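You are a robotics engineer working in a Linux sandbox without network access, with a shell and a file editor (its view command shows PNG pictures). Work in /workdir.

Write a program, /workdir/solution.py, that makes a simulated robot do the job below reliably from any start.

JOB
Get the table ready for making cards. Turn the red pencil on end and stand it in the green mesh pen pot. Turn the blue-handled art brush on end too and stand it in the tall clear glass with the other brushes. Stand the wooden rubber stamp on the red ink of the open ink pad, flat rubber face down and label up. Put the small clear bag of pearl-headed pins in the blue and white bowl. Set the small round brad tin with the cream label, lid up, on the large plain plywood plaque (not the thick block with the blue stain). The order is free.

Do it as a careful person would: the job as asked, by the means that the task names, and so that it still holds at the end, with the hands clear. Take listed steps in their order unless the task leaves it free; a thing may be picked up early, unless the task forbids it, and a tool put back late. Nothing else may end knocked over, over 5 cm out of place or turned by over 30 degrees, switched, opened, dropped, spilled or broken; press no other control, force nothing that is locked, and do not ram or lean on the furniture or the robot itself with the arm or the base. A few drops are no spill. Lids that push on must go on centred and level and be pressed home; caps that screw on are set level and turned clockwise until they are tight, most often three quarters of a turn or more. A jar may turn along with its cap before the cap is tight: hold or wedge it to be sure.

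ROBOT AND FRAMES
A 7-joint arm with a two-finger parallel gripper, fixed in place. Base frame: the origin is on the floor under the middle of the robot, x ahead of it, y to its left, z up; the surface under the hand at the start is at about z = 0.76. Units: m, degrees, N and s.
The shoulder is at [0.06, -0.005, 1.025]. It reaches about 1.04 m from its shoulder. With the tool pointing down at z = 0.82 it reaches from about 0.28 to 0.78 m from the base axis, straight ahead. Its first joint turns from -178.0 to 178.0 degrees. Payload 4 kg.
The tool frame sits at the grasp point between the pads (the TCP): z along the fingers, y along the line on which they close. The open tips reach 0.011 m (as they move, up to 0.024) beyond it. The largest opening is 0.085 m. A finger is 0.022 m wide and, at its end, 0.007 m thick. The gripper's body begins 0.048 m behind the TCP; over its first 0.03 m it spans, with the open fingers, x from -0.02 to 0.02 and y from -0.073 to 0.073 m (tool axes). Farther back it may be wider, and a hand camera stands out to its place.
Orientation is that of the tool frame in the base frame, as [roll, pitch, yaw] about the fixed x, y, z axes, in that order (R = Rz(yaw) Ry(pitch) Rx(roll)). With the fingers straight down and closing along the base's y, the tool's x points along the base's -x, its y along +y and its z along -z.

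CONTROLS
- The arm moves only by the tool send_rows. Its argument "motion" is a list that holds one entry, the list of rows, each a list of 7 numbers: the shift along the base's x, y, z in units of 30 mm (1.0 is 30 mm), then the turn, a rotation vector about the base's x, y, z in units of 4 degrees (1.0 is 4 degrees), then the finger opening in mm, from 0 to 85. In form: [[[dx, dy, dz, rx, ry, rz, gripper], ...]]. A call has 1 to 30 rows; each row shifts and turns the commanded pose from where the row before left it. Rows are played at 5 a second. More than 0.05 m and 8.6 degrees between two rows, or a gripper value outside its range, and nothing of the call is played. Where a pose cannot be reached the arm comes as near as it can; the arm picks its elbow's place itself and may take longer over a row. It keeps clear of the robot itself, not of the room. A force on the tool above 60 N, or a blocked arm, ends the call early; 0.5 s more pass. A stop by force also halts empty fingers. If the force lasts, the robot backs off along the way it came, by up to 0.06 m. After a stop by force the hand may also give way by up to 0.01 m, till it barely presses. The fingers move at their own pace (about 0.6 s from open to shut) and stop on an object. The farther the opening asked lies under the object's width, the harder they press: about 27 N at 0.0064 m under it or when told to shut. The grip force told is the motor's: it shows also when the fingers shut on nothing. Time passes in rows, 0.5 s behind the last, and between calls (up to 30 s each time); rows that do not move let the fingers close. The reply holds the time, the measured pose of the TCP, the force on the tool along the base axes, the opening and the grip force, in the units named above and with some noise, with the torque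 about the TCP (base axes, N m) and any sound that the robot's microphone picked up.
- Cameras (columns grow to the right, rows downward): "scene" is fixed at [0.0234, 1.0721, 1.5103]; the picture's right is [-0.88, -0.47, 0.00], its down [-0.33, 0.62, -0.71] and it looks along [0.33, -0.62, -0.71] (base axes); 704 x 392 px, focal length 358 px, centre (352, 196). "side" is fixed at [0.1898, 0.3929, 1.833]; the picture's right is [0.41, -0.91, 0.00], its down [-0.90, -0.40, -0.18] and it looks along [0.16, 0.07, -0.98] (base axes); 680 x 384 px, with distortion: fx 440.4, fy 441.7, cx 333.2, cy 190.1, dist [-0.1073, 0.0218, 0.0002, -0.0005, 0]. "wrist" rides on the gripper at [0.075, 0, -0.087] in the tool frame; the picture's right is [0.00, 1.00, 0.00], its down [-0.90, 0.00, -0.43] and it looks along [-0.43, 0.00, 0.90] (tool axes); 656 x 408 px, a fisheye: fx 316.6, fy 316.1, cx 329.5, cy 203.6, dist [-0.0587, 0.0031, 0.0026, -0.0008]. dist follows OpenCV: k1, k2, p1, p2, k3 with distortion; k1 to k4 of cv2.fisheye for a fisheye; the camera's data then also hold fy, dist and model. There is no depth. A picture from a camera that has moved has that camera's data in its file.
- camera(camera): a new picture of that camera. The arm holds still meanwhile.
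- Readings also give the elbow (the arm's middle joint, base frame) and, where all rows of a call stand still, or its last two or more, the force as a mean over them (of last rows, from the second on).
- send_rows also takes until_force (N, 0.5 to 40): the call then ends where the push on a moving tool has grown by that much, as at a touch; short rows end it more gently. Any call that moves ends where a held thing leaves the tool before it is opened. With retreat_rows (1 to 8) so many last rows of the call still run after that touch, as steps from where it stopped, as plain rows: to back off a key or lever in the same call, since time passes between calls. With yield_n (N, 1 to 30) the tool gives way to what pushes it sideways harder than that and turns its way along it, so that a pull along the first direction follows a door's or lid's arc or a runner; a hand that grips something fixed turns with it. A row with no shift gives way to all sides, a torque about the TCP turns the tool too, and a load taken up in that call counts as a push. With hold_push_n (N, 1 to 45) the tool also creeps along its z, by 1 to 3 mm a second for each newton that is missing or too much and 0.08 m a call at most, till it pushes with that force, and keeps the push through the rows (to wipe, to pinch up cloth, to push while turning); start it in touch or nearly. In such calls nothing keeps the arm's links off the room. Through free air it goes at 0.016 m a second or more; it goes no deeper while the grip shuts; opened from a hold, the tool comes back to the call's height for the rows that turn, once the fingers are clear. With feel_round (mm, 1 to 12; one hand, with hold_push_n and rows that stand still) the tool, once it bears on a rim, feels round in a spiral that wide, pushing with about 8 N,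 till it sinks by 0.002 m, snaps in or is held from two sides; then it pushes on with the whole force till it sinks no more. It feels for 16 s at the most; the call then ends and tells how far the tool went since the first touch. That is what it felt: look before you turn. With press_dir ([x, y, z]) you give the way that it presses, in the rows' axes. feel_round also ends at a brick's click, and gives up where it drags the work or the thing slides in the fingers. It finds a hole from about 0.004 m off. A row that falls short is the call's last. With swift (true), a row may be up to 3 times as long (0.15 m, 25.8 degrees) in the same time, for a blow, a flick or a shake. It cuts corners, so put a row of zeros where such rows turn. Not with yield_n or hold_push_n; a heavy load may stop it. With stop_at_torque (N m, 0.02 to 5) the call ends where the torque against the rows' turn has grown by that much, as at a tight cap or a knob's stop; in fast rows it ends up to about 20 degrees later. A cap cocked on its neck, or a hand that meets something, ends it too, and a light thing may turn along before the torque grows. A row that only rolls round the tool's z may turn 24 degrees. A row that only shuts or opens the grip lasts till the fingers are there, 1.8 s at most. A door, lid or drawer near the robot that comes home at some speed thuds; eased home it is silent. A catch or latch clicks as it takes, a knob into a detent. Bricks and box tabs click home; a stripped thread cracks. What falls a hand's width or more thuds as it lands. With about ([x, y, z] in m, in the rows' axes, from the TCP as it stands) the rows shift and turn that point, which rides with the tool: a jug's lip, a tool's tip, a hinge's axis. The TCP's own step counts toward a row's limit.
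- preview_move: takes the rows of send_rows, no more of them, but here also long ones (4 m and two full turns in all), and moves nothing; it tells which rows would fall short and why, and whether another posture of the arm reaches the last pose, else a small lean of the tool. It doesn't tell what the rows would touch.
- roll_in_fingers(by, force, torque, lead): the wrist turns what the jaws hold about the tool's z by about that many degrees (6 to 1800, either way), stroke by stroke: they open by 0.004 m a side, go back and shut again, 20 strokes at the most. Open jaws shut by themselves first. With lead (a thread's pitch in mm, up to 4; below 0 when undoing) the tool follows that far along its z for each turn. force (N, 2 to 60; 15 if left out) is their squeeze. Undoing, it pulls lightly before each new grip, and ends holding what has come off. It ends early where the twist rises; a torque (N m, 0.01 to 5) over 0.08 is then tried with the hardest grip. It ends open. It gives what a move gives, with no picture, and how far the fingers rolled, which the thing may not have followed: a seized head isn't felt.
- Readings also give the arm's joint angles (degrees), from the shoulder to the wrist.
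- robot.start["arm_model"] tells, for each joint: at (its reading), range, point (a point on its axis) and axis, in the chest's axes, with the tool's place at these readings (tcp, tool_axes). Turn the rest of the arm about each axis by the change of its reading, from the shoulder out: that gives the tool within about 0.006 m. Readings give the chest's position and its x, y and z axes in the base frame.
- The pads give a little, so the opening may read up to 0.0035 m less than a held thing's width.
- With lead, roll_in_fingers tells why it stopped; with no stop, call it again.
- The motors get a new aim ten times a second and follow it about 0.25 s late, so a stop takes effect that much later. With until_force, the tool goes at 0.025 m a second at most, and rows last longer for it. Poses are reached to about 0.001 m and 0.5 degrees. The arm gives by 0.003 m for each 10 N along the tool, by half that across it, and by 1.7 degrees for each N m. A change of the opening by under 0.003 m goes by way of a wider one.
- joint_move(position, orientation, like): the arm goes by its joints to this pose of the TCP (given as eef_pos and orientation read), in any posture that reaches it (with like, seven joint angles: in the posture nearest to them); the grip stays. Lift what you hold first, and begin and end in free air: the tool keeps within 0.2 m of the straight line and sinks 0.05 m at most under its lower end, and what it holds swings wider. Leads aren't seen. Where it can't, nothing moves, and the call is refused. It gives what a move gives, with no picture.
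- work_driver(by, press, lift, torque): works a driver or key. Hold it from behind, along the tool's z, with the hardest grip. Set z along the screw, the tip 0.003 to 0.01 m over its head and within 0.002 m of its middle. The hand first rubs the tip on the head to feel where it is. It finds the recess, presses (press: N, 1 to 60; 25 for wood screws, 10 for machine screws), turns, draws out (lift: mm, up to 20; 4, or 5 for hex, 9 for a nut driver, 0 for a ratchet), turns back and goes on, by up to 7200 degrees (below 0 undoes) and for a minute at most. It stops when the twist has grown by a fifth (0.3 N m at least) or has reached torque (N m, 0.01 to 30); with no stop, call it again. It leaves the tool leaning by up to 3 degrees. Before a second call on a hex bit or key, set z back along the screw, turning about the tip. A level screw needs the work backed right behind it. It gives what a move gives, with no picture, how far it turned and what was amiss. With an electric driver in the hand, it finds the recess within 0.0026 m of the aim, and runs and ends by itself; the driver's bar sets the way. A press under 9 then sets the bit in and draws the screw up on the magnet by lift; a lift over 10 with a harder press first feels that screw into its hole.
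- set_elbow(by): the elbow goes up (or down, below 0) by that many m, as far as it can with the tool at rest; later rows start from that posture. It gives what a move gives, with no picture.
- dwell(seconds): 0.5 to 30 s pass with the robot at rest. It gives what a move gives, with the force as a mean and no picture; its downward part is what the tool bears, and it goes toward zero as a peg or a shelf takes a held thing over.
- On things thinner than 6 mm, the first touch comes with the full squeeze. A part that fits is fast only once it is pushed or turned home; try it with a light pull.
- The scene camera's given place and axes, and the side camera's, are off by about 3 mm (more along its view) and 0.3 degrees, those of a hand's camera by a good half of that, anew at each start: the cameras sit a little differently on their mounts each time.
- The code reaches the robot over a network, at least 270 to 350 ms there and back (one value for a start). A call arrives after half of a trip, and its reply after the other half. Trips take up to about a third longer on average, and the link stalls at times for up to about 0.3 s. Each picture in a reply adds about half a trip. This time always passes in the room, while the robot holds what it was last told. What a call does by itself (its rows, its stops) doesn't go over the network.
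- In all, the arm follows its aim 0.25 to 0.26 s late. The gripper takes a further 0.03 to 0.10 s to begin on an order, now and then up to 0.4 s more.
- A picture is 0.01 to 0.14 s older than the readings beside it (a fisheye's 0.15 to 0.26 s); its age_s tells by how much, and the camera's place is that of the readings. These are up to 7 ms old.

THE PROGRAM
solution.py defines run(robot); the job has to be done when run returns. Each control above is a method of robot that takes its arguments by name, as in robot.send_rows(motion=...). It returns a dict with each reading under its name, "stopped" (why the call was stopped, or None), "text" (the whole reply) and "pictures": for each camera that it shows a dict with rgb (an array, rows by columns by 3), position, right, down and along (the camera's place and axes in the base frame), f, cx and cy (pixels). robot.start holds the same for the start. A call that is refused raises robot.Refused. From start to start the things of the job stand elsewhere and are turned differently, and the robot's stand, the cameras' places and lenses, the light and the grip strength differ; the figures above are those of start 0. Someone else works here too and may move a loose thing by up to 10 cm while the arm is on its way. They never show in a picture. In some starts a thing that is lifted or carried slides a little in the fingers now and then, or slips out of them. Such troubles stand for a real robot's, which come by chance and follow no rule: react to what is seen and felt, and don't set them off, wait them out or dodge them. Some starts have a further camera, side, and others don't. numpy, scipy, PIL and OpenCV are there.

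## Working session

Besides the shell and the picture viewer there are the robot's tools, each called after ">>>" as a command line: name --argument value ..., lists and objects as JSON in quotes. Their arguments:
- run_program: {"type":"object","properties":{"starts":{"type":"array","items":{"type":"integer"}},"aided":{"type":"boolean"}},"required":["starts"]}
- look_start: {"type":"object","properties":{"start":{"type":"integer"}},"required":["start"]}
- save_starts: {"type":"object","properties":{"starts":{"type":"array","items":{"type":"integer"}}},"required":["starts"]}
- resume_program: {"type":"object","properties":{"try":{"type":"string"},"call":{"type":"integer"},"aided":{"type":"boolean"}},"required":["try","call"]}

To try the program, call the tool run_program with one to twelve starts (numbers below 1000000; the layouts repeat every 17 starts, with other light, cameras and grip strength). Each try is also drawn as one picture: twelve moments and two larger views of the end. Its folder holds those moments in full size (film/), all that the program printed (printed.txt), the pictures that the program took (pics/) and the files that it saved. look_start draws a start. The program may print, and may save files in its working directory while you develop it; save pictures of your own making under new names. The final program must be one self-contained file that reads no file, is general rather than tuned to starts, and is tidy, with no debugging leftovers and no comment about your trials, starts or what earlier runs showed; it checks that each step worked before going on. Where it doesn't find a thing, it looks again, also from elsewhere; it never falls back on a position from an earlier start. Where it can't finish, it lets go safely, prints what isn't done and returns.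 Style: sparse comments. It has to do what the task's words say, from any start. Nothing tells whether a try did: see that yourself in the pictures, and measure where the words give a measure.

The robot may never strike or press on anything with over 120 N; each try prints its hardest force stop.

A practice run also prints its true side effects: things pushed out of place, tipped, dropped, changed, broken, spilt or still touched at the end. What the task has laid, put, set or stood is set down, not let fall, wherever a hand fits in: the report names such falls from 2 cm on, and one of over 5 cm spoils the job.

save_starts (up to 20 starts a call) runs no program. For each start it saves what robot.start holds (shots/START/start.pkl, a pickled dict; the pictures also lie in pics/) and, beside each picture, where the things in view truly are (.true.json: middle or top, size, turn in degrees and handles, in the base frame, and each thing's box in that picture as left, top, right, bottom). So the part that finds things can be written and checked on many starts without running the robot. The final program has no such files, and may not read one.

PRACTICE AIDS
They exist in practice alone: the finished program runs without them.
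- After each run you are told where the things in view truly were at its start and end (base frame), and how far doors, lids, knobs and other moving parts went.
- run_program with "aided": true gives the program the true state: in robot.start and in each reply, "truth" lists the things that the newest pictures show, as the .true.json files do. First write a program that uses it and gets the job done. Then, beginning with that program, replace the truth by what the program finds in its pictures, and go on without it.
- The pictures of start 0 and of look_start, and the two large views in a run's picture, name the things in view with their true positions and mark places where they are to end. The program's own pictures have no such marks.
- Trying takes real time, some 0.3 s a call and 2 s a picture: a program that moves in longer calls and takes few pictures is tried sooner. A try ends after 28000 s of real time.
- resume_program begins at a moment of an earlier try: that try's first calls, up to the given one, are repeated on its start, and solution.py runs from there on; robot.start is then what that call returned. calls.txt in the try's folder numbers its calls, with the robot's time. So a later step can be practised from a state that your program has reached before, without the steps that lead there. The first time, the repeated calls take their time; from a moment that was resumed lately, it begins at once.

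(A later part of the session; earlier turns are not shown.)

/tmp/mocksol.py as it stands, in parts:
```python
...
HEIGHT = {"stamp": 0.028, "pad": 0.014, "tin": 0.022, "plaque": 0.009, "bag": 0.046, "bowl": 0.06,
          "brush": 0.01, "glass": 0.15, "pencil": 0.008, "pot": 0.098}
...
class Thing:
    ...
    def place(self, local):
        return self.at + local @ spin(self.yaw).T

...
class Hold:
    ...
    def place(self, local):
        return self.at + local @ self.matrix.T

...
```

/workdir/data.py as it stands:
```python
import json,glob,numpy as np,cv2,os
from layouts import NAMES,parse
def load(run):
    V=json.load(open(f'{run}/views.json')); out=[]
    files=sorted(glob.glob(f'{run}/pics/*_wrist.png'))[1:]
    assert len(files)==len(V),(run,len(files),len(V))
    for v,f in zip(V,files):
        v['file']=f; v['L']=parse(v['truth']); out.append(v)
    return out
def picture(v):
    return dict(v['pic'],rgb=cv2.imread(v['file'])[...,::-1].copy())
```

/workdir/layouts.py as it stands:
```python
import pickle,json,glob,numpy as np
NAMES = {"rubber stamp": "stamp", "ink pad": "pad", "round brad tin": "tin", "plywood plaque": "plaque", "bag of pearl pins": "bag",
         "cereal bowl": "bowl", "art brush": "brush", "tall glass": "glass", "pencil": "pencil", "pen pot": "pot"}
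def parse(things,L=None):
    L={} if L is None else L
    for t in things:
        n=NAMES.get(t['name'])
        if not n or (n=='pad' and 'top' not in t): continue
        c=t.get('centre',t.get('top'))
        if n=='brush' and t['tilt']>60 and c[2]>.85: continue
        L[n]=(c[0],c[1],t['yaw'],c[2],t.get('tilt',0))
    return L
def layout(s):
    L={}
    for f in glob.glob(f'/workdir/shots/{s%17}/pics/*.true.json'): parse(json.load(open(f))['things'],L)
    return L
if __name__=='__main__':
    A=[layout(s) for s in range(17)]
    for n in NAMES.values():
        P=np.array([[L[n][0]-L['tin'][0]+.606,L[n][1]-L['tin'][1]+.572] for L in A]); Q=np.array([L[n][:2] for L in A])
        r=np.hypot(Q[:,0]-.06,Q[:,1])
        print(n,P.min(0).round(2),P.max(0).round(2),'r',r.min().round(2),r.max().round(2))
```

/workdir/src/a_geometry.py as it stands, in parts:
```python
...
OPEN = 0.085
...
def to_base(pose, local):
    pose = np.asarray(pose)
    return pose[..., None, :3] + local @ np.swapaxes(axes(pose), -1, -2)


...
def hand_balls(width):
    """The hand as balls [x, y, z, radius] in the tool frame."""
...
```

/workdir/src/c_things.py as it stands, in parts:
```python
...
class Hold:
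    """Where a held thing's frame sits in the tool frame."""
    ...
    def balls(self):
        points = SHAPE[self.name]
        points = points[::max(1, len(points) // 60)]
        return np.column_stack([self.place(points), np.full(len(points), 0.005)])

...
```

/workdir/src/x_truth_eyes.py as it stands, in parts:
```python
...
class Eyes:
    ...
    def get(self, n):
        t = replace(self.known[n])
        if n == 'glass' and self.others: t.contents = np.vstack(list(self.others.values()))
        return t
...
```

>>> run_program --starts '[102,108,109,110,111,112,113,114,115,116,117,118]' --aided true

```text
start 102: the program ran to its end; ended at 69 s after 54 calls; force stops 0; side effects: none; picture: runs/011_start102/film.png
truly, at the start (base frame, m): pencil middle [0.325, 0.491, 0.764], turned 104.0 degrees; pen pot middle [0.459, 0.439, 0.809], turned -123.0 degrees; art brush middle [0.364, 0.278, 0.765], turned 53.0 degrees; tall glass middle [0.625, 0.22, 0.835], turned 149.0 degrees; rubber stamp middle [0.513, 0.315, 0.774], turned -85.0 degrees; ink pad top [0.745, 0.423, 0.774], turned -170.0 degrees; bag of pearl pins middle [0.429, 0.625, 0.783], turned -104.0 degrees; cereal bowl middle [0.379, 0.755, 0.79], turned 4.0 degrees; round brad tin middle [0.606, 0.572, 0.769], turned -138.0 degrees; plywood plaque middle [0.228, 0.767, 0.764], turned 171.0 degrees; art brush middle [0.605, 0.213, 0.886], turned -161.0 degrees; art brush middle [0.605, 0.225, 0.886], turned 168.0 degrees; art brush middle [0.629, 0.2, 0.884], turned -116.0 degrees; cream mount board middle [0.5, 0.1, 0.761], turned -81.0 degrees; grey mount board middle [0.595, 0.1, 0.761], turned -97.0 degrees; leather offcut middle [0.701, 0.129, 0.761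], turned -70.0 degrees
truly, at the end (base frame, m): pencil middle [0.325, 0.491, 0.764], turned 104.0 degrees; pen pot middle [0.459, 0.439, 0.809], turned -123.0 degrees; art brush middle [0.364, 0.278, 0.765], turned 53.0 degrees; tall glass middle [0.625, 0.22, 0.835], turned 149.0 degrees; rubber stamp middle [0.513, 0.315, 0.774], turned -85.0 degrees; ink pad top [0.745, 0.423, 0.774], turned -170.0 degrees; bag of pearl pins middle [0.429, 0.625, 0.783], turned -104.0 degrees; cereal bowl middle [0.379, 0.755, 0.79], turned 4.0 degrees; round brad tin middle [0.606, 0.572, 0.769], turned -138.0 degrees; plywood plaque middle [0.228, 0.767, 0.764], turned 171.0 degrees; art brush middle [0.605, 0.225, 0.886], turned 168.0 degrees; art brush middle [0.605, 0.213, 0.886], turned -161.0 degrees; art brush middle [0.629, 0.2, 0.884], turned -116.0 degrees; grey mount board middle [0.595, 0.1, 0.761], turned -97.0 degrees; cream mount board middle [0.5, 0.1, 0.761], turned -81.0 degrees; ink pad middle [0.751, 0.387, 0.768], turned -170.0 degrees
truly, parts that move: charm organiser right clip turns from 0 (shut) to 100 (open) degrees: -0 at the start, -0 to -0 on the way, -0 at the end; right chest handle turns from -50 (shut) to 78 (open) degrees: 70 at the start, 70 to 70 on the way, 70 at the end

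start 108: the program ran to its end; ended at 67 s after 54 calls; force stops 0; side effects: none; picture: runs/011_start108/film.png
truly, at the start (base frame, m): pencil middle [0.216, 0.191, 0.764], turned 85.0 degrees; pen pot middle [0.47, 0.41, 0.809], turned -90.0 degrees; art brush middle [0.29, 0.389, 0.765], turned 13.0 degrees; tall glass middle [0.655, 0.153, 0.835], turned -161.0 degrees; rubber stamp middle [0.443, 0.312, 0.774], turned 63.0 degrees; ink pad top [0.618, 0.271, 0.774], turned -41.0 degrees; bag of pearl pins middle [0.441, 0.561, 0.783], turned 144.0 degrees; cereal bowl middle [0.368, 0.838, 0.79], turned -48.0 degrees; round brad tin middle [0.606, 0.522, 0.769], turned -138.0 degrees; plywood plaque middle [0.229, 0.532, 0.764], turned 103.0 degrees; art brush middle [0.638, 0.14, 0.886], turned -143.0 degrees; art brush middle [0.647, 0.133, 0.886], turned -112.0 degrees; art brush middle [0.673, 0.143, 0.884], turned -67.0 degrees; cream mount board middle [0.5, 0.05, 0.761], turned -81.0 degrees; grey mount board middle [0.595, 0.05, 0.761], turned -97.0 degrees; leather offcut middle [0.701, 0.079, 0.761], turned -70.0 degrees
truly, at the end (base frame, m): pencil middle [0.216, 0.191, 0.764], turned 85.0 degrees; pen pot middle [0.547, 0.415, 0.809], turned -90.0 degrees; art brush middle [0.29, 0.389, 0.765], turned 13.0 degrees; tall glass middle [0.655, 0.153, 0.835], turned -161.0 degrees; rubber stamp middle [0.443, 0.312, 0.774], turned 63.0 degrees; ink pad top [0.618, 0.271, 0.774], turned -41.0 degrees; bag of pearl pins middle [0.441, 0.561, 0.783], turned 144.0 degrees; cereal bowl middle [0.368, 0.838, 0.79], turned -48.0 degrees; round brad tin middle [0.606, 0.522, 0.769], turned -138.0 degrees; plywood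 plaque middle [0.229, 0.532, 0.764], turned 103.0 degrees; art brush middle [0.638, 0.14, 0.886], turned -143.0 degrees; art brush middle [0.647, 0.133, 0.886], turned -112.0 degrees; art brush middle [0.673, 0.143, 0.884], turned -67.0 degrees; ink pad middle [0.642, 0.299, 0.768], turned -41.0 degrees; leather offcut middle [0.701, 0.079, 0.761], turned -70.0 degrees; grey mount board middle [0.595, 0.05, 0.761], turned -97.0 degrees
truly, parts that move: charm organiser right clip turns from 0 (shut) to 100 (open) degrees: -0 at the start, -0 to -0 on the way, -0 at the end

start 109: the program ran to its end; ended at 65 s after 54 calls; force stops 0; side effects: none; picture: runs/011_start109/film.png
truly, at the start (base frame, m): pencil middle [0.36, 0.457, 0.764], turned 172.0 degrees; pen pot middle [0.533, 0.357, 0.809], turned -119.0 degrees; art brush middle [0.388, 0.192, 0.765], turned 120.0 degrees; tall glass middle [0.706, 0.161, 0.835], turned -64.0 degrees; rubber stamp middle [0.506, 0.224, 0.774], turned -159.0 degrees; ink pad top [0.805, 0.397, 0.774], turned -170.0 degrees; bag of pearl pins middle [0.458, 0.533, 0.783], turned -124.0 degrees; cereal bowl middle [0.297, 0.866, 0.79], turned 87.0 degrees; round brad tin middle [0.656, 0.522, 0.769], turned -138.0 degrees; plywood plaque middle [0.441, 0.674, 0.764], turned 65.0 degrees
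truly, at the end (base frame, m): pencil middle [0.36, 0.457, 0.764], turned 172.0 degrees; pen pot middle [0.533, 0.357, 0.809], turned -119.0 degrees; art brush middle [0.388, 0.192, 0.765], turned 120.0 degrees; tall glass middle [0.706, 0.161, 0.835], turned -64.0 degrees; rubber stamp middle [0.506, 0.224, 0.774], turned -159.0 degrees; ink pad top [0.805, 0.397, 0.774], turned -170.0 degrees; bag of pearl pins middle [0.458, 0.533, 0.783], turned -124.0 degrees; cereal bowl middle [0.297, 0.866, 0.79], turned 87.0 degrees; round brad tin middle [0.656, 0.522, 0.769], turned -138.0 degrees; plywood plaque middle [0.441, 0.674, 0.764], turned 65.0 degrees; art brush middle [0.713, 0.179, 0.884], turned 30.0 degrees; art brush middle [0.727, 0.155, 0.886], turned -15.0 degrees; art brush middle [0.72, 0.146, 0.886], turned -46.0 degrees; leather offcut middle [0.751, 0.079, 0.761], turned -70.0 degrees; yarn pompom middle [0.854, 0.522, 0.917], turned -91.0 degrees; grey mount board middle [0.645, 0.05, 0.761], turned -97.0 degrees
truly, parts that move: charm organiser right clip turns from 0 (shut) to 100 (open) degrees: -0 at the start, -0 to -0 on the way, -0 at the end; charm organiser left clip turns from 0 (shut) to 100 (open) degrees: -0 at the start, -0 to -0 on the way, -0 at the end; right chest handle turns from -50 (shut) to 78 (open) degrees: 70 at the start, 70 to 70 on the way, 70 at the end; right chest buckle turns from 170 (shut) to 0 (open) degrees: 22 at the start, 22 to 22 on the way, 22 at the end

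start 110: the program ran to its end; ended at 73 s after 54 calls; force stops 0; side effects: none; picture: runs/011_start110/film.png
truly, at the start (base frame, m): pencil middle [0.296, 0.193, 0.764], turned -117.0 degrees; pen pot middle [0.493, 0.244, 0.809], turned 91.0 degrees; art brush middle [0.394, 0.212, 0.765], turned -97.0 degrees; tall glass middle [0.619, 0.107, 0.835], turned 105.0 degrees; rubber stamp middle [0.479, 0.105, 0.774], turned 94.0 degrees; ink pad top [0.649, 0.222, 0.774], turned -94.0 degrees; bag of pearl pins middle [0.599, 0.368, 0.783], turned 159.0 degrees; cereal bowl middle [0.26, 0.756, 0.79], turned 147.0 degrees; round brad tin middle [0.606, 0.472, 0.769], turned -138.0 degrees; plywood plaque middle [0.275, 0.505, 0.764], turned -170.0 degrees
truly, at the end (base frame, m): pencil middle [0.296, 0.193, 0.764], turned -117.0 degrees; pen pot middle [0.493, 0.244, 0.809], turned 91.0 degrees; art brush middle [0.394, 0.212, 0.765], turned -97.0 degrees; tall glass middle [0.619, 0.107, 0.835], turned 105.0 degrees; rubber stamp middle [0.479, 0.105, 0.774], turned 94.0 degrees; ink pad top [0.649, 0.222, 0.774], turned -94.0 degrees; bag of pearl pins middle [0.599, 0.368, 0.783], turned 159.0 degrees; cereal bowl middle [0.26, 0.756, 0.79], turned 147.0 degrees; round brad tin middle [0.606, 0.472, 0.769], turned -138.0 degrees; plywood plaque middle [0.275, 0.505, 0.764], turned -170.0 degrees; art brush middle [0.608, 0.125, 0.886], turned 123.0 degrees; art brush middle [0.6, 0.116, 0.886], turned 154.0 degrees; art brush middle [0.608, 0.09, 0.884], turned -161.0 degrees; ink pad middle [0.685, 0.219, 0.768], turned -94.0 degrees; grey mount board middle [0.595, 0.0, 0.761], turned -97.0 degrees; cream mount board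 middle [0.5, 0.0, 0.761], turned -81.0 degrees
truly, parts that move: charm organiser right clip turns from 0 (shut) to 100 (open) degrees: -0 at the start, -0 to -0 on the way, -0 at the end; charm organiser left clip turns from 0 (shut) to 100 (open) degrees: -0 at the start, -0 to -0 on the way, -0 at the end

start 111: the program ran to its end; ended at 68 s after 54 calls; force stops 0; side effects: none; picture: runs/011_start111/film.png
truly, at the start (base frame, m): pencil middle [0.285, 0.442, 0.764], turned 152.0 degrees; pen pot middle [0.579, 0.441, 0.809], turned 169.0 degrees; art brush middle [0.458, 0.313, 0.765], turned 83.0 degrees; tall glass middle [0.725, 0.232, 0.835], turned -129.0 degrees; rubber stamp middle [0.527, 0.26, 0.774], turned -150.0 degrees; ink pad top [0.831, 0.347, 0.774], turned 91.0 degrees; bag of pearl pins middle [0.459, 0.629, 0.783], turned 33.0 degrees; cereal bowl middle [0.339, 0.78, 0.79], turned -17.0 degrees; round brad tin middle [0.656, 0.572, 0.769], turned -138.0 degrees; plywood plaque middle [0.3, 0.594, 0.764], turned 36.0 degrees
truly, at the end (base frame, m): pencil middle [0.285, 0.442, 0.764], turned 152.0 degrees; pen pot middle [0.579, 0.441, 0.809], turned 169.0 degrees; art brush middle [0.458, 0.313, 0.765], turned 83.0 degrees; tall glass middle [0.725, 0.232, 0.835], turned -129.0 degrees; rubber stamp middle [0.527, 0.26, 0.774], turned -150.0 degrees; ink pad top [0.831, 0.347, 0.774], turned 91.0 degrees; bag of pearl pins middle [0.459, 0.629, 0.783], turned 33.0 degrees; cereal bowl middle [0.339, 0.78, 0.79], turned -17.0 degrees; round brad tin middle [0.656, 0.572, 0.769], turned -138.0 degrees; plywood plaque middle [0.3, 0.594, 0.764], turned 36.0 degrees; art brush middle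 [0.717, 0.212, 0.886], turned -111.0 degrees; art brush middle [0.745, 0.233, 0.884], turned -35.0 degrees; art brush middle [0.729, 0.211, 0.886], turned -80.0 degrees; ink pad middle [0.795, 0.347, 0.768], turned 91.0 degrees; yarn pompom middle [0.854, 0.572, 0.917], turned -91.0 degrees; mount board gift tag middle [0.83, 0.22, 0.761], turned -62.0 degrees
truly, parts that move: charm organiser right clip turns from 0 (shut) to 100 (open) degrees: -0 at the start, -0 to -0 on the way, -0 at the end

start 112: the program ran to its end; ended at 61 s after 54 calls; force stops 0; side effects: none; picture: runs/011_start112/film.png
truly, at the start (base frame, m): pencil middle [0.218, 0.503, 0.764], turned -97.0 degrees; pen pot middle [0.536, 0.444, 0.809], turned 103.0 degrees; art brush middle [0.328, 0.384, 0.765], turned 72.0 degrees; tall glass middle [0.656, 0.259, 0.835], turned -127.0 degrees; rubber stamp middle [0.523, 0.34, 0.774], turned -76.0 degrees; ink pad top [0.673, 0.426, 0.774], turned -87.0 degrees; bag of pearl pins middle [0.43, 0.464, 0.783], turned -58.0 degrees; cereal bowl middle [0.3, 0.799, 0.79], turned 94.0 degrees; round brad tin middle [0.606, 0.572, 0.769], turned -138.0 degrees; plywood plaque middle [0.379, 0.639, 0.764], turned 9.0 degrees; art brush middle [0.649, 0.239, 0.886], turned -109.0 degrees; art brush middle [0.661, 0.238, 0.886], turned -78.0 degrees; cream mount board middle [0.5, 0.1, 0.761], turned -81.0 degrees; art brush middle [0.676, 0.261, 0.884], turned -33.0 degrees; grey mount board middle [0.595, 0.1, 0.761], turned -97.0 degrees
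truly, at the end (base frame, m): pencil middle [0.218, 0.503, 0.764], turned -97.0 degrees; pen pot middle [0.536, 0.444, 0.809], turned 103.0 degrees; art brush middle [0.328, 0.384, 0.765], turned 72.0 degrees; tall glass middle [0.656, 0.259, 0.835], turned -127.0 degrees; rubber stamp middle [0.523, 0.34, 0.774], turned -76.0 degrees; ink pad top [0.673, 0.426, 0.774], turned -87.0 degrees; bag of pearl pins middle [0.43, 0.464, 0.783], turned -58.0 degrees; cereal bowl middle [0.3, 0.799, 0.79], turned 94.0 degrees; round brad tin middle [0.606, 0.572, 0.769], turned -138.0 degrees; plywood plaque middle [0.379, 0.639, 0.764], turned 9.0 degrees; art brush middle [0.649, 0.239, 0.886], turned -109.0 degrees; art brush middle [0.676, 0.261, 0.884], turned -33.0 degrees; art brush middle [0.661, 0.238, 0.886], turned -78.0 degrees; ink pad middle [0.709, 0.428, 0.768], turned -87.0 degrees; yarn pompom middle [0.803, 0.572, 0.917], turned -91.0 degrees; brad tin lid middle [0.606, 0.572, 0.777], turned -138.0 degrees
truly, parts that move: charm organiser right clip turns from 0 (shut) to 100 (open) degrees: -0 at the start, -0 to -0 on the way, -0 at the end; press lever turns from 0 (shut) to 95 (open) degrees: -0 at the start, -0 to -0 on the way, -0 at the end

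start 113: the program ran to its end; ended at 74 s after 55 calls; force stops 0; side effects: none; picture: runs/011_start113/film.png
truly, at the start (base frame, m): pencil middle [0.293, 0.147, 0.764], turned -3.0 degrees; pen pot middle [0.52, 0.41, 0.809], turned -90.0 degrees; art brush middle [0.349, 0.281, 0.765], turned -80.0 degrees; tall glass middle [0.605, 0.18, 0.835], turned 64.0 degrees; rubber stamp middle [0.493, 0.264, 0.774], turned 38.0 degrees; ink pad top [0.713, 0.334, 0.774], turned 88.0 degrees; bag of pearl pins middle [0.48, 0.505, 0.783], turned 108.0 degrees; cereal bowl middle [0.332, 0.766, 0.79], turned 73.0 degrees; round brad tin middle [0.656, 0.522, 0.769], turned -138.0 degrees; plywood plaque middle [0.306, 0.524, 0.764], turned -122.0 degrees; art brush middle [0.586, 0.174, 0.884], turned 158.0 degrees; art brush middle [0.596, 0.2, 0.886], turned 113.0 degrees; art brush middle [0.608, 0.201, 0.886], turned 82.0 degrees
truly, at the end (base frame, m): pencil middle [0.293, 0.147, 0.764], turned -3.0 degrees; pen pot middle [0.52, 0.41, 0.809], turned -90.0 degrees; art brush middle [0.349, 0.281, 0.765], turned -80.0 degrees; tall glass middle [0.605, 0.18, 0.835], turned 64.0 degrees; rubber stamp middle [0.493, 0.264, 0.774], turned 38.0 degrees; ink pad top [0.713, 0.334, 0.774], turned 88.0 degrees; bag of pearl pins middle [0.48, 0.505, 0.783], turned 108.0 degrees; cereal bowl middle [0.332, 0.766, 0.79], turned 73.0 degrees; round brad tin middle [0.656, 0.522, 0.769], turned -138.0 degrees; plywood plaque middle [0.306, 0.524, 0.764], turned -122.0 degrees; art brush middle [0.596, 0.2, 0.886], turned 113.0 degrees; art brush middle [0.608, 0.201, 0.886], turned 82.0 degrees; art brush middle [0.586, 0.174, 0.884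], turned 158.0 degrees; ink pad middle [0.677, 0.335, 0.768], turned 88.0 degrees; cream mount board middle [0.55, 0.05, 0.761], turned -81.0 degrees; grey mount board middle [0.645, 0.05, 0.761], turned -97.0 degrees
truly, parts that move: charm organiser right clip turns from 0 (shut) to 100 (open) degrees: -0 at the start, -0 to -0 on the way, -0 at the end

start 114: the program ran to its end; ended at 67 s after 54 calls; force stops 0; side effects: none; picture: runs/011_start114/film.png
truly, at the start (base frame, m): pencil middle [0.278, 0.171, 0.764], turned -106.0 degrees; pen pot middle [0.535, 0.406, 0.809], turned 162.0 degrees; art brush middle [0.467, 0.295, 0.765], turned 3.0 degrees; tall glass middle [0.677, 0.106, 0.835], turned 180.0 degrees; rubber stamp middle [0.556, 0.191, 0.774], turned 50.0 degrees; ink pad top [0.804, 0.25, 0.774], turned -12.0 degrees; bag of pearl pins middle [0.516, 0.612, 0.783], turned 130.0 degrees; cereal bowl middle [0.319, 0.619, 0.79], turned -19.0 degrees; round brad tin middle [0.656, 0.472, 0.769], turned -138.0 degrees; plywood plaque middle [0.423, 0.458, 0.764], turned 99.0 degrees
truly, at the end (base frame, m): pencil middle [0.278, 0.171, 0.764], turned -106.0 degrees; pen pot middle [0.535, 0.406, 0.809], turned 162.0 degrees; art brush middle [0.467, 0.295, 0.765], turned 3.0 degrees; tall glass middle [0.677, 0.106, 0.835], turned 180.0 degrees; rubber stamp middle [0.556, 0.191, 0.774], turned 50.0 degrees; ink pad top [0.804, 0.25, 0.774], turned -12.0 degrees; bag of pearl pins middle [0.516, 0.612, 0.783], turned 130.0 degrees; cereal bowl middle [0.319, 0.619, 0.79], turned -19.0 degrees; round brad tin middle [0.656, 0.472, 0.769], turned -138.0 degrees; plywood plaque middle [0.423,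 0.458, 0.764], turned 99.0 degrees; art brush middle [0.657, 0.1, 0.886], turned -162.0 degrees; art brush middle [0.663, 0.089, 0.886], turned -131.0 degrees; art brush middle [0.69, 0.091, 0.884], turned -86.0 degrees; ink pad middle [0.811, 0.286, 0.768], turned -12.0 degrees; grey mount board middle [0.645, 0.0, 0.761], turned -97.0 degrees; leather offcut middle [0.751, 0.029, 0.761], turned -70.0 degrees
truly, parts that move: charm organiser right clip turns from 0 (shut) to 100 (open) degrees: -0 at the start, -0 to -0 on the way, -0 at the end

start 115: the program ran to its end; ended at 67 s after 54 calls; force stops 0; side effects: none; picture: runs/011_start115/film.png
truly, at the start (base frame, m): pencil middle [0.247, 0.327, 0.764], turned -82.0 degrees; pen pot middle [0.506, 0.34, 0.809], turned 60.0 degrees; art brush middle [0.389, 0.229, 0.765], turned 89.0 degrees; tall glass middle [0.46, 0.112, 0.835], turned -7.0 degrees; rubber stamp middle [0.568, 0.175, 0.774], turned -180.0 degrees; ink pad top [0.711, 0.25, 0.774], turned -33.0 degrees; bag of pearl pins middle [0.431, 0.507, 0.783], turned 27.0 degrees; cereal bowl middle [0.335, 0.666, 0.79], turned 62.0 degrees; round brad tin middle [0.606, 0.472, 0.769], turned -138.0 degrees; plywood plaque middle [0.303, 0.478, 0.764], turned -177.0 degrees; art brush middle [0.448, 0.128, 0.884], turned 87.0 degrees; art brush middle [0.476, 0.126, 0.886], turned 42.0 degrees; art brush middle [0.481, 0.116, 0.886], turned 11.0 degrees; cream mount board middle [0.5, 0.0, 0.761], turned -81.0 degrees
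truly, at the end (base frame, m): pencil middle [0.247, 0.327, 0.764], turned -82.0 degrees; pen pot middle [0.506, 0.34, 0.809], turned 60.0 degrees; art brush middle [0.389, 0.229, 0.765], turned 89.0 degrees; tall glass middle [0.46, 0.112, 0.835], turned -7.0 degrees; rubber stamp middle [0.568, 0.175, 0.774], turned -180.0 degrees; ink pad top [0.711, 0.25, 0.774], turned -33.0 degrees; bag of pearl pins middle [0.431, 0.507, 0.783], turned 27.0 degrees; cereal bowl middle [0.335, 0.666, 0.79], turned 62.0 degrees; round brad tin middle [0.606, 0.472, 0.769], turned -138.0 degrees; plywood plaque middle [0.303, 0.478, 0.764], turned -177.0 degrees; art brush middle [0.448, 0.128, 0.884], turned 87.0 degrees; art brush middle [0.476, 0.126, 0.886], turned 42.0 degrees; art brush middle [0.481, 0.116, 0.886], turned 11.0 degrees; cream mount board middle [0.5, 0.0, 0.761], turned -81.0 degrees; grey mount board middle [0.595, 0.0, 0.761], turned -97.0 degrees
truly, parts that move: right chest handle turns from -50 (shut) to 78 (open) degrees: 70 at the start, 70 to 70 on the way, 70 at the end; charm organiser right clip turns from 0 (shut) to 100 (open) degrees: -0 at the start, -0 to -0 on the way, -0 at the end

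start 116: the program ran to its end; ended at 74 s after 54 calls; force stops 0; side effects: none; picture: runs/011_start116/film.png
truly, at the start (base frame, m): pencil middle [0.25, 0.199, 0.764], turned 72.0 degrees; pen pot middle [0.479, 0.433, 0.809], turned 147.0 degrees; art brush middle [0.257, 0.388, 0.765], turned -33.0 degrees; tall glass middle [0.556, 0.179, 0.835], turned 67.0 degrees; rubber stamp middle [0.5, 0.324, 0.774], turned 33.0 degrees; ink pad top [0.673, 0.366, 0.774], turned 73.0 degrees; bag of pearl pins middle [0.482, 0.608, 0.783], turned 173.0 degrees; cereal bowl middle [0.296, 0.767, 0.79], turned -168.0 degrees; round brad tin middle [0.606, 0.522, 0.769], turned -138.0 degrees; plywood plaque middle [0.272, 0.565, 0.764], turned 94.0 degrees; art brush middle [0.537, 0.172, 0.884], turned 162.0 degrees; art brush middle [0.546, 0.198, 0.886], turned 116.0 degrees; art brush middle [0.558, 0.2, 0.886], turned 85.0 degrees; cream mount board middle [0.5, 0.05, 0.761], turned -81.0 degrees; grey mount board middle [0.595, 0.05, 0.761], turned -97.0 degrees
truly, at the end (base frame, m): pencil middle [0.25, 0.199, 0.764], turned 72.0 degrees; pen pot middle [0.479, 0.433, 0.809], turned 147.0 degrees; art brush middle [0.257, 0.388, 0.765], turned -33.0 degrees; tall glass middle [0.556, 0.179, 0.835], turned 67.0 degrees; rubber stamp middle [0.5, 0.324, 0.774], turned 33.0 degrees; ink pad top [0.673, 0.366, 0.774], turned 73.0 degrees; bag of pearl pins middle [0.482, 0.608, 0.783], turned 173.0 degrees; cereal bowl middle [0.296, 0.767, 0.79], turned -168.0 degrees; round brad tin middle [0.606, 0.522, 0.769], turned -138.0 degrees; plywood plaque middle [0.272, 0.565, 0.764], turned 94.0 degrees; art brush middle [0.546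, 0.198, 0.886], turned 116.0 degrees; art brush middle [0.558, 0.2, 0.886], turned 85.0 degrees; art brush middle [0.537, 0.172, 0.884], turned 162.0 degrees; ink pad middle [0.638, 0.377, 0.768], turned 73.0 degrees; cream mount board middle [0.5, 0.05, 0.761], turned -81.0 degrees; grey mount board middle [0.595, 0.05, 0.761], turned -97.0 degrees
truly, parts that move: charm organiser right clip turns from 0 (shut) to 100 (open) degrees: -0 at the start, -0 to -0 on the way, -0 at the end

start 117: the program ran to its end; ended at 73 s after 54 calls; force stops 0; side effects: none; picture: runs/011_start117/film.png
truly, at the start (base frame, m): pencil middle [0.448, 0.346, 0.764], turned -140.0 degrees; pen pot middle [0.618, 0.176, 0.809], turned -164.0 degrees; art brush middle [0.524, 0.008, 0.765], turned 96.0 degrees; tall glass middle [0.704, -0.04, 0.835], turned 85.0 degrees; rubber stamp middle [0.657, 0.079, 0.774], turned -95.0 degrees; ink pad top [0.831, 0.131, 0.774], turned -13.0 degrees; bag of pearl pins middle [0.481, 0.465, 0.783], turned 103.0 degrees; cereal bowl middle [0.411, 0.708, 0.79], turned 133.0 degrees; round brad tin middle [0.706, 0.321, 0.769], turned -138.0 degrees; plywood plaque middle [0.482, 0.183, 0.764], turned -4.0 degrees; art brush middle [0.689, -0.025, 0.886], turned 134.0 degrees; art brush middle [0.688, -0.052, 0.884], turned 179.0 degrees; art brush middle [0.7, -0.02, 0.886], turned 103.0 degrees
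truly, at the end (base frame, m): pencil middle [0.448, 0.346, 0.764], turned -140.0 degrees; pen pot middle [0.618, 0.176, 0.809], turned -164.0 degrees; art brush middle [0.524, 0.008, 0.765], turned 96.0 degrees; tall glass middle [0.704, -0.04, 0.835], turned 85.0 degrees; rubber stamp middle [0.657, 0.079, 0.774], turned -95.0 degrees; ink pad top [0.831, 0.131, 0.774], turned -13.0 degrees; bag of pearl pins middle [0.481, 0.465, 0.783], turned 103.0 degrees; cereal bowl middle [0.411, 0.708, 0.79], turned 133.0 degrees; round brad tin middle [0.706, 0.321, 0.769], turned -138.0 degrees; plywood plaque middle [0.482, 0.183, 0.764], turned -4.0 degrees; art brush middle [0.7, -0.02, 0.886], turned 103.0 degrees; art brush middle [0.689, -0.025, 0.886], turned 134.0 degrees; art brush middle [0.688, -0.052, 0.884], turned 179.0 degrees; ink pad middle [0.839, 0.167, 0.768], turned -13.0 degrees; yarn pompom middle [0.904, 0.321, 0.917], turned -91.0 degrees; grey mount board middle [0.695, -0.15, 0.761], turned -97.0 degrees
truly, parts that move: charm organiser right clip turns from 0 (shut) to 100 (open) degrees: -0 at the start, -0 to -0 on the way, -0 at the end; charm organiser left clip turns from 0 (shut) to 100 (open) degrees: -0 at the start, -0 to -0 on the way, -0 at the end

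start 118: the program ran to its end; ended at 65 s after 54 calls; force stops 0; side effects: none; picture: runs/011_start118/film.png
truly, at the start (base frame, m): pencil middle [0.301, 0.162, 0.764], turned -99.0 degrees; pen pot middle [0.542, 0.138, 0.809], turned -8.0 degrees; art brush middle [0.34, -0.028, 0.765], turned -169.0 degrees; tall glass middle [0.571, -0.084, 0.835], turned 127.0 degrees; rubber stamp middle [0.562, 0.018, 0.774], turned -49.0 degrees; ink pad top [0.807, 0.076, 0.774], turned 20.0 degrees; bag of pearl pins middle [0.455, 0.268, 0.783], turned -48.0 degrees; cereal bowl middle [0.458, 0.699, 0.79], turned -38.0 degrees; round brad tin middle [0.656, 0.272, 0.769], turned -138.0 degrees; plywood plaque middle [0.331, 0.499, 0.764], turned -9.0 degrees
truly, at the end (base frame, m): pencil middle [0.301, 0.162, 0.764], turned -99.0 degrees; pen pot middle [0.542, 0.138, 0.809], turned -8.0 degrees; art brush middle [0.34, -0.028, 0.765], turned -169.0 degrees; tall glass middle [0.571, -0.084, 0.835], turned 127.0 degrees; rubber stamp middle [0.562, 0.018, 0.774], turned -49.0 degrees; ink pad top [0.807, 0.076, 0.774], turned 20.0 degrees; bag of pearl pins middle [0.455, 0.268, 0.783], turned -48.0 degrees; cereal bowl middle [0.458, 0.699, 0.79], turned -38.0 degrees; round brad tin middle [0.656, 0.272, 0.769], turned -138.0 degrees; plywood plaque middle [0.331, 0.499, 0.764], turned -9.0 degrees; art brush middle [0.554, -0.072, 0.886], turned 145.0 degrees; art brush middle [0.549, -0.083, 0.886], turned 176.0 degrees; art brush middle [0.567, -0.104, 0.884], turned -139.0 degrees; cream mount board middle [0.55, -0.2, 0.761], turned -81.0 degrees; grey mount board middle [0.645, -0.2, 0.761], turned -97.0 degrees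; brad tin lid middle [0.656, 0.272, 0.777], turned -138.0 degrees
truly, parts that move: charm organiser left clip turns from 0 (shut) to 100 (open) degrees: -0 at the start, -0 to -0 on the way, -0 at the end; charm organiser right clip turns from 0 (shut) to 100 (open) degrees: -0 at the start, -0 to -0 on the way, -0 at the end; right chest handle turns from -50 (shut) to 78 (open) degrees: 70 at the start, 70 to 70 on the way, 70 at the end; right chest buckle turns from 170 (shut) to 0 (open) degrees: 22 at the start, 22 to 22 on the way, 22 at the end
```

```bash
cd /workdir && export OMP_NUM_THREADS=1 OPENBLAS_NUM_THREADS=1 && cat > src/b_view.py <<'E'


# ---------------------------------------------------------------- pictures

def ramp(value, start, end):
    return np.clip((value - start) / (end - start), 0, 1).astype(np.float32)


def blur(image, sigma):
    return cv2.GaussianBlur(image.astype(np.float32), (0, 0), sigma)


def closed(image, size):
    return cv2.morphologyEx(image, cv2.MORPH_CLOSE, cv2.getStructuringElement(cv2.MORPH_ELLIPSE, (size, size)))


class View:
    """A picture of the hand camera: its geometry, and maps from 0 to 1 of what each pixel looks like."""

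    def __init__(self, picture, pose, width, held=None):
        self.pose = pose
        self.position = np.array(picture["position"], float)
        self.matrix = np.array([picture["right"], picture["down"], picture["along"]], float)
        self.focal = np.array([picture["f"], picture["fy"]])
        self.centre = np.array([picture["cx"], picture["cy"]])
        self.dist = np.array(picture["dist"], float)
        rgb = blur(np.asarray(picture["rgb"]), 0.6) + 4
        hand = hand_balls(round(min(width, OPEN), 3))
        lens = np.hypot(*(np.indices(rgb.shape[:2]).T - self.centre[::-1]).T) < 0.99 * self.focal[0]
        self.clear = lens & ~self.shadow(hand[(hand[:, 2] > -0.1) & (hand[:, 0] < 0.03)], rgb.shape[:2])
        self.free = self.clear if held is None else self.clear & ~self.shadow(held, rgb.shape[:2])
        self.maps = self.classify(rgb / self.white(rgb))

    def project(self, points):
        local = (points - self.position) @ self.matrix.T
        across = np.hypot(local[..., 0], local[..., 1]) + 1e-9
        angle = np.minimum(np.arctan2(across, local[..., 2]), 1.4)
        bent = angle * np.polyval([*self.dist[::-1], 1], angle ** 2)
        return (local[..., :2] * (bent / across)[..., None] * self.focal + self.centre).astype(np.float32)

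    def shadow(self, balls, shape):
        """The pixels behind balls that are given in the tool frame."""
        mask = np.zeros(shape, np.uint8)
        centres = to_base(self.pose, balls[:, :3])
        sizes = self.focal[0] * (balls[:, 3] + 0.0025) / np.linalg.norm(centres - self.position, axis=1)
        for pixel, size in zip(self.project(centres), sizes):
            cv2.circle(mask, tuple(int(c) for c in pixel), int(size + 1), 1, -1)
        return mask > 0

    def white(self, rgb):
        """The colour that the bare table has, or would have, at each pixel."""
        small, free = rgb[2::4, 2::4], self.free[2::4, 2::4]
        light = small.mean(2)
        tint = small / light[..., None]
        table = free & (light > 0.7 * np.percentile(light[free], 85))
        usual = np.median(small[table], axis=0)
        white = usual
        for slack in (0.09, 0.05):
            near = table & (np.abs(tint - white / white.mean(-1, keepdims=True)).max(2) < slack)
            white = (blur(small * near[..., None], 14) + 0.02 * usual) / (blur(near, 14)[..., None] + 0.02)
        return cv2.resize(white.astype(np.float32), rgb.shape[1::-1])

    @staticmethod
    def classify(colour):
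        r, g, b = np.moveaxis(np.log(colour), 2, 0)
        light = colour.mean(2)
        warm, cool = r - g, b - g
        wood = ramp(-cool, 0.1, 0.22) * ramp(warm, 0.02, 0.09) * ramp(warm + cool, 0.12, 0) * ramp(light, 0.22, 0.36)
        line = 1 - light / closed(light, 9)
        spot = 1 - light / closed(light, 25)
        tinge = b - r
        return {"colour": colour,
                "red": ramp(warm + np.minimum(cool, 0), 0.08, 0.45),
                "green": ramp(g - np.maximum(r, b), 0.08, 0.35),
                "blue": ramp(tinge, 0.15, 0.55),
                "blue line": ramp(tinge + closed(-tinge, 9), 0.03, 0.2),
                "wood": wood,
                "cream": ramp(-tinge, 0.03, 0.12) * ramp(light, 0.5, 0.7),
                "dark": ramp(light, 0.62, 0.35),
                "line": ramp(line, 0.03, 0.4),
                "spot": ramp(spot, 0.1, 0.5),
                "plain": ramp(np.abs(warm) + np.abs(cool), 0.16, 0.08) * ramp(light, 0.5, 0.65) * ramp(line, 0.12, 0.05)}

    def sample(self, image, pixels):
        flat = pixels.reshape(-1, pixels.shape[-2], 2)
        return cv2.remap(image, flat, None, cv2.INTER_LINEAR).reshape(pixels.shape[:-1] + image.shape[2:])
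E
cat > vis.py <<'E'
import sys,importlib,glob
from data import *
def build(files=('a_geometry.py','b_view.py','c_things.py')):
    open('/tmp/vsol.py','w').write(''.join(open('/workdir/src/'+f).read() for f in files if os.path.exists('/workdir/src/'+f)))
    sys.path.insert(0,'/tmp'); return importlib.import_module('vsol')
S=build(('a_geometry.py','b_view.py','c_things.py','c_eyes.py'))
np.set_printoptions(suppress=True,precision=3,linewidth=220)
def view(v):
    h=v.get('hold'); held=None
    if h: held=S.Hold(h['name'],np.array(h['at']),np.array(h['matrix']),0).balls()
    return S.View(picture(v),np.array(v['pose']),v['width'],held)
def runs(): return sorted(glob.glob('/workdir/runs/01[01]_*'))
def grid(ims,cols):
    ims=[i if i.ndim==3 else np.dstack([i]*3) for i in ims]
    while len(ims)%cols: ims.append(ims[0]*0)
    return np.vstack([np.hstack(ims[i:i+cols]) for i in range(0,len(ims),cols)])
def save(name,im,sc=1):
    im=np.clip(im*255,0,255).astype(np.uint8)[...,::-1]
    cv2.imwrite('/workdir/v/'+name,cv2.resize(im,None,fx=sc,fy=sc,interpolation=cv2.INTER_AREA if sc<1 else cv2.INTER_NEAREST))
E
python3 - <<'E'
from vis import *
import time
ims=[]
for r in runs()[4:]:
    V=load(r); t=time.time(); w=view(V[1 if len(ims)%2 else 5]); 
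    ims.append(w.maps['colour']*.8*(.5+.5*w.free[...,None]))
print(time.time()-t)
save('a.png',grid(ims,3),.9)
E
```

```text
0.04287409782409668
```

View /workdir/v/a.png

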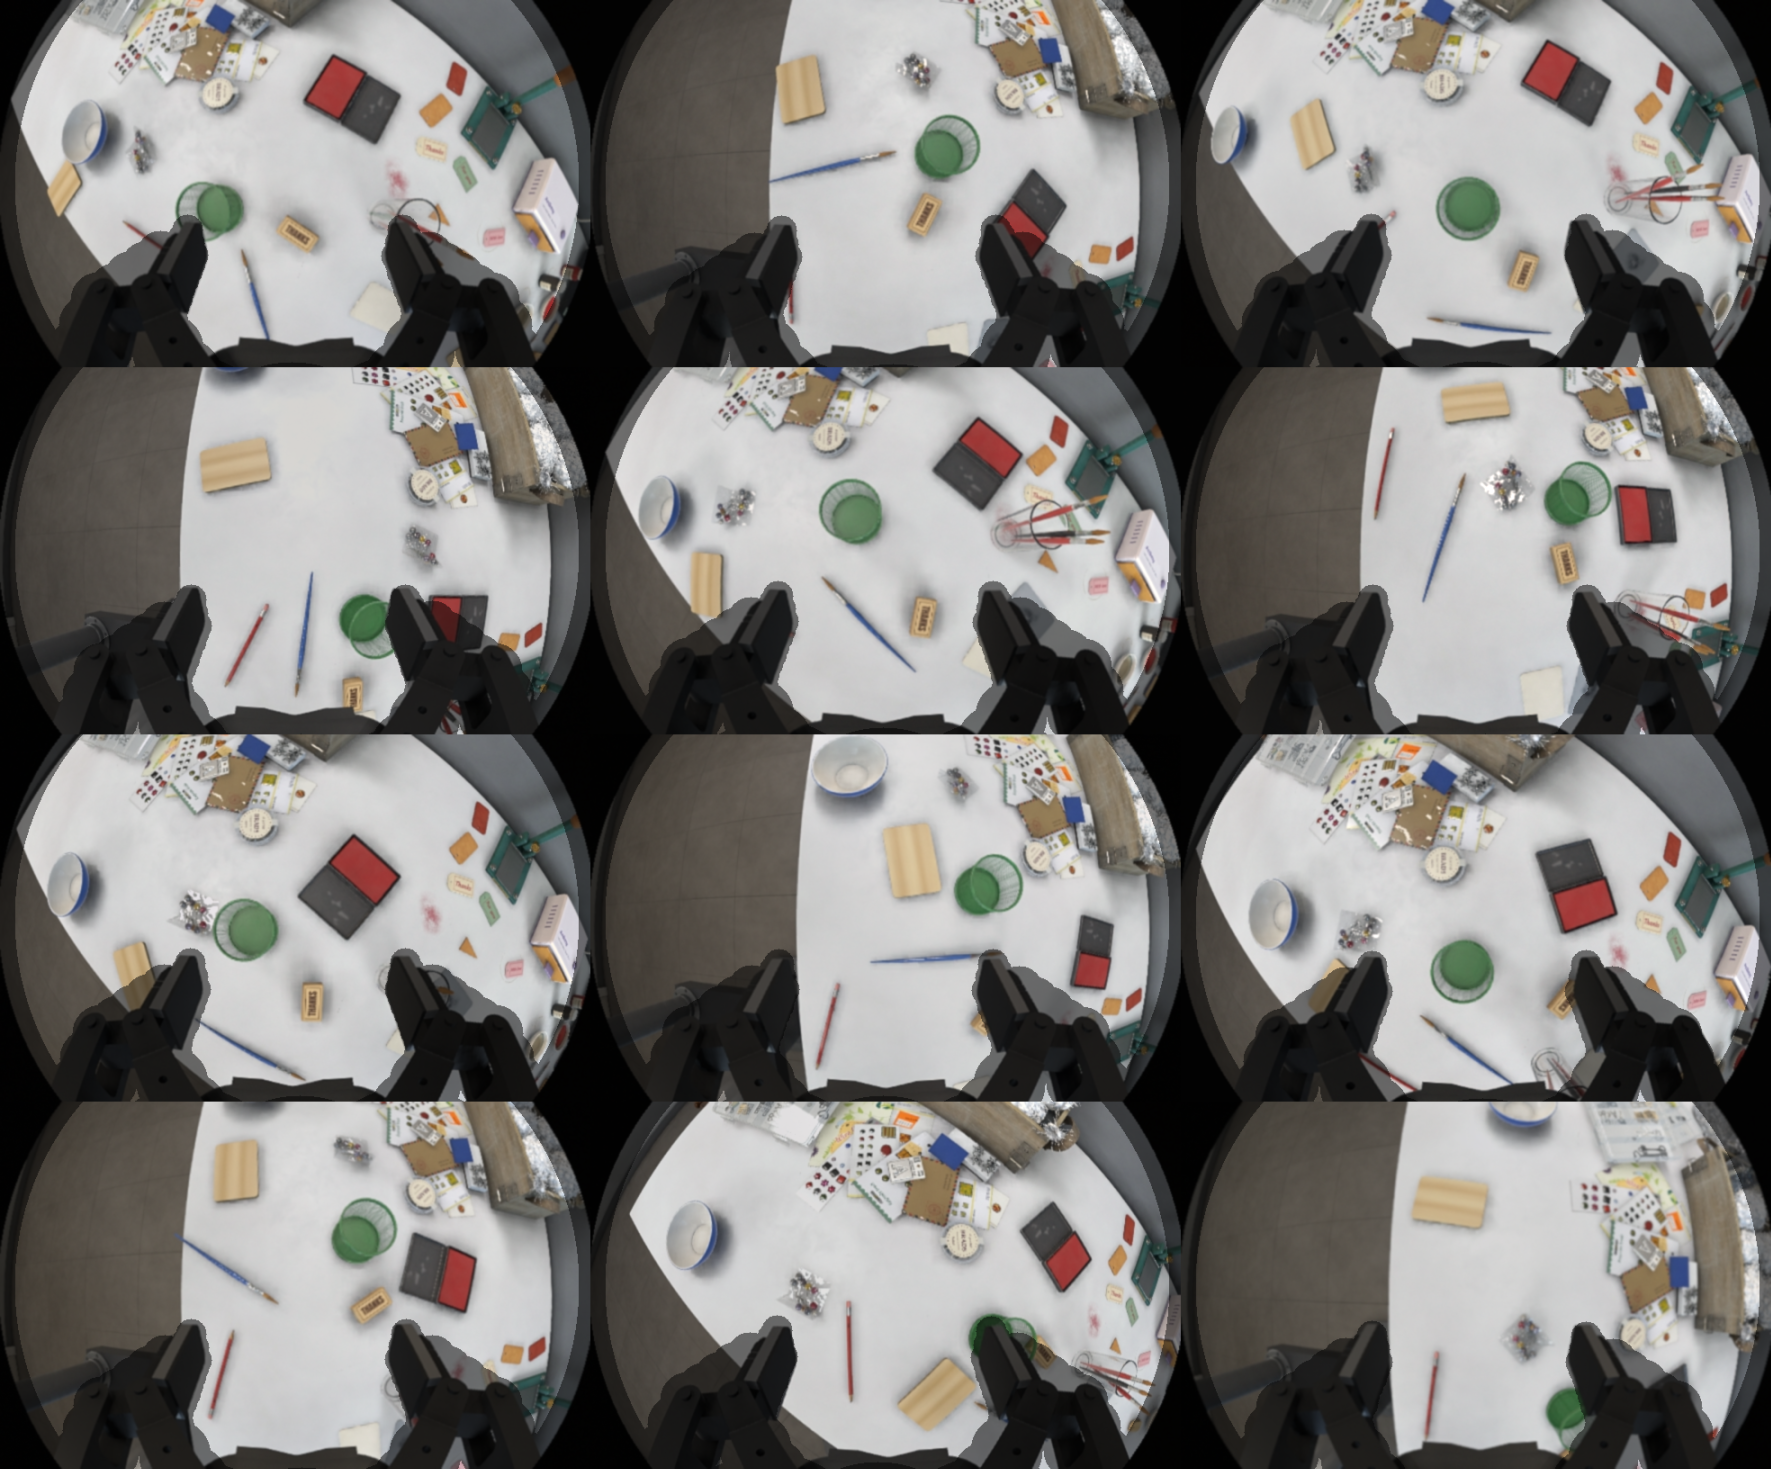

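```bash
cd /workdir && export OMP_NUM_THREADS=1 OPENBLAS_NUM_THREADS=1 && python3 - <<'E'
from vis import *
Z={'stamp':.028,'pad':.014,'tin':.022,'plaque':.009,'bowl':.06,'pot':.098,'glass':.15,'bag':.006,'pencil':.004,'brush':.0045}
acc={n:[0,0] for n in Z}
def G(n):
    hx,hy=(.125,.0125) if n in S.LENGTH else (.075,.075)
    px=.0002 if n in S.LENGTH else .0004
    x,y=np.meshgrid(np.arange(-hx,hx,px)+px/2,np.arange(-hy,hy,px)+px/2); return np.stack([x,y,x*0+Z[n]],-1)
for r in runs():
    V=load(r)
    for v in V[5:]:
        if v['hold']: continue
        w=None
        for n,t in v['L'].items():
            if abs(t[3]-.76-(S.HEIGHT[n]/2 if n!='pad' else .014))>.004: continue
            d=np.array(v['pic']['position'])-[t[0],t[1],.76+Z[n]]
            if np.linalg.norm(d)>.33 or d[2]/np.linalg.norm(d)<.85: continue
            w=w or view(v)
            p=w.project(S.Thing(n,np.array([t[0],t[1],.76]),t[2]).place(G(n)))
            f=w.sample(w.free.astype(np.float32),p)[...,None]
            acc[n][0]=acc[n][0]+f*w.sample(w.maps['colour'],p); acc[n][1]=acc[n][1]+f
M={n:a[0]/(a[1]+1e-6)*.85 for n,a in acc.items()}
print({n:a[1].max() for n,a in acc.items()})
import pickle; pickle.dump(M,open('/tmp/means.pkl','wb'))
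for n,m in M.items():
    st=50 if n in S.LENGTH else 25; cy,cx=m.shape[0]//2,m.shape[1]//2
    for k in range(-12,13):
        if 0<=cx+k*st<m.shape[1]: m[:6+6*(k%5==0),cx+k*st]=(1,0,0)
        if 0<=cy+k*st<m.shape[0]: m[cy+k*st,:6+6*(k%5==0)]=(1,0,0)
a=grid([M[n][:375,:375] for n in Z if n not in S.LENGTH],4)
b=np.vstack([np.pad(M[n],((0,0),(0,1500-M[n].shape[1]),(0,0))) for n in S.LENGTH])
save('a.png',np.vstack([a,b]))
E
```

```text
{'stamp': np.float32(39.0), 'pad': np.float32(18.0), 'tin': np.float32(27.0), 'plaque': np.float32(26.0), 'bowl': np.float32(16.0), 'pot': np.float32(15.0), 'glass': np.float32(37.0), 'bag': np.float32(44.0), 'pencil': np.float32(38.0), 'brush': np.float32(43.0)}
```

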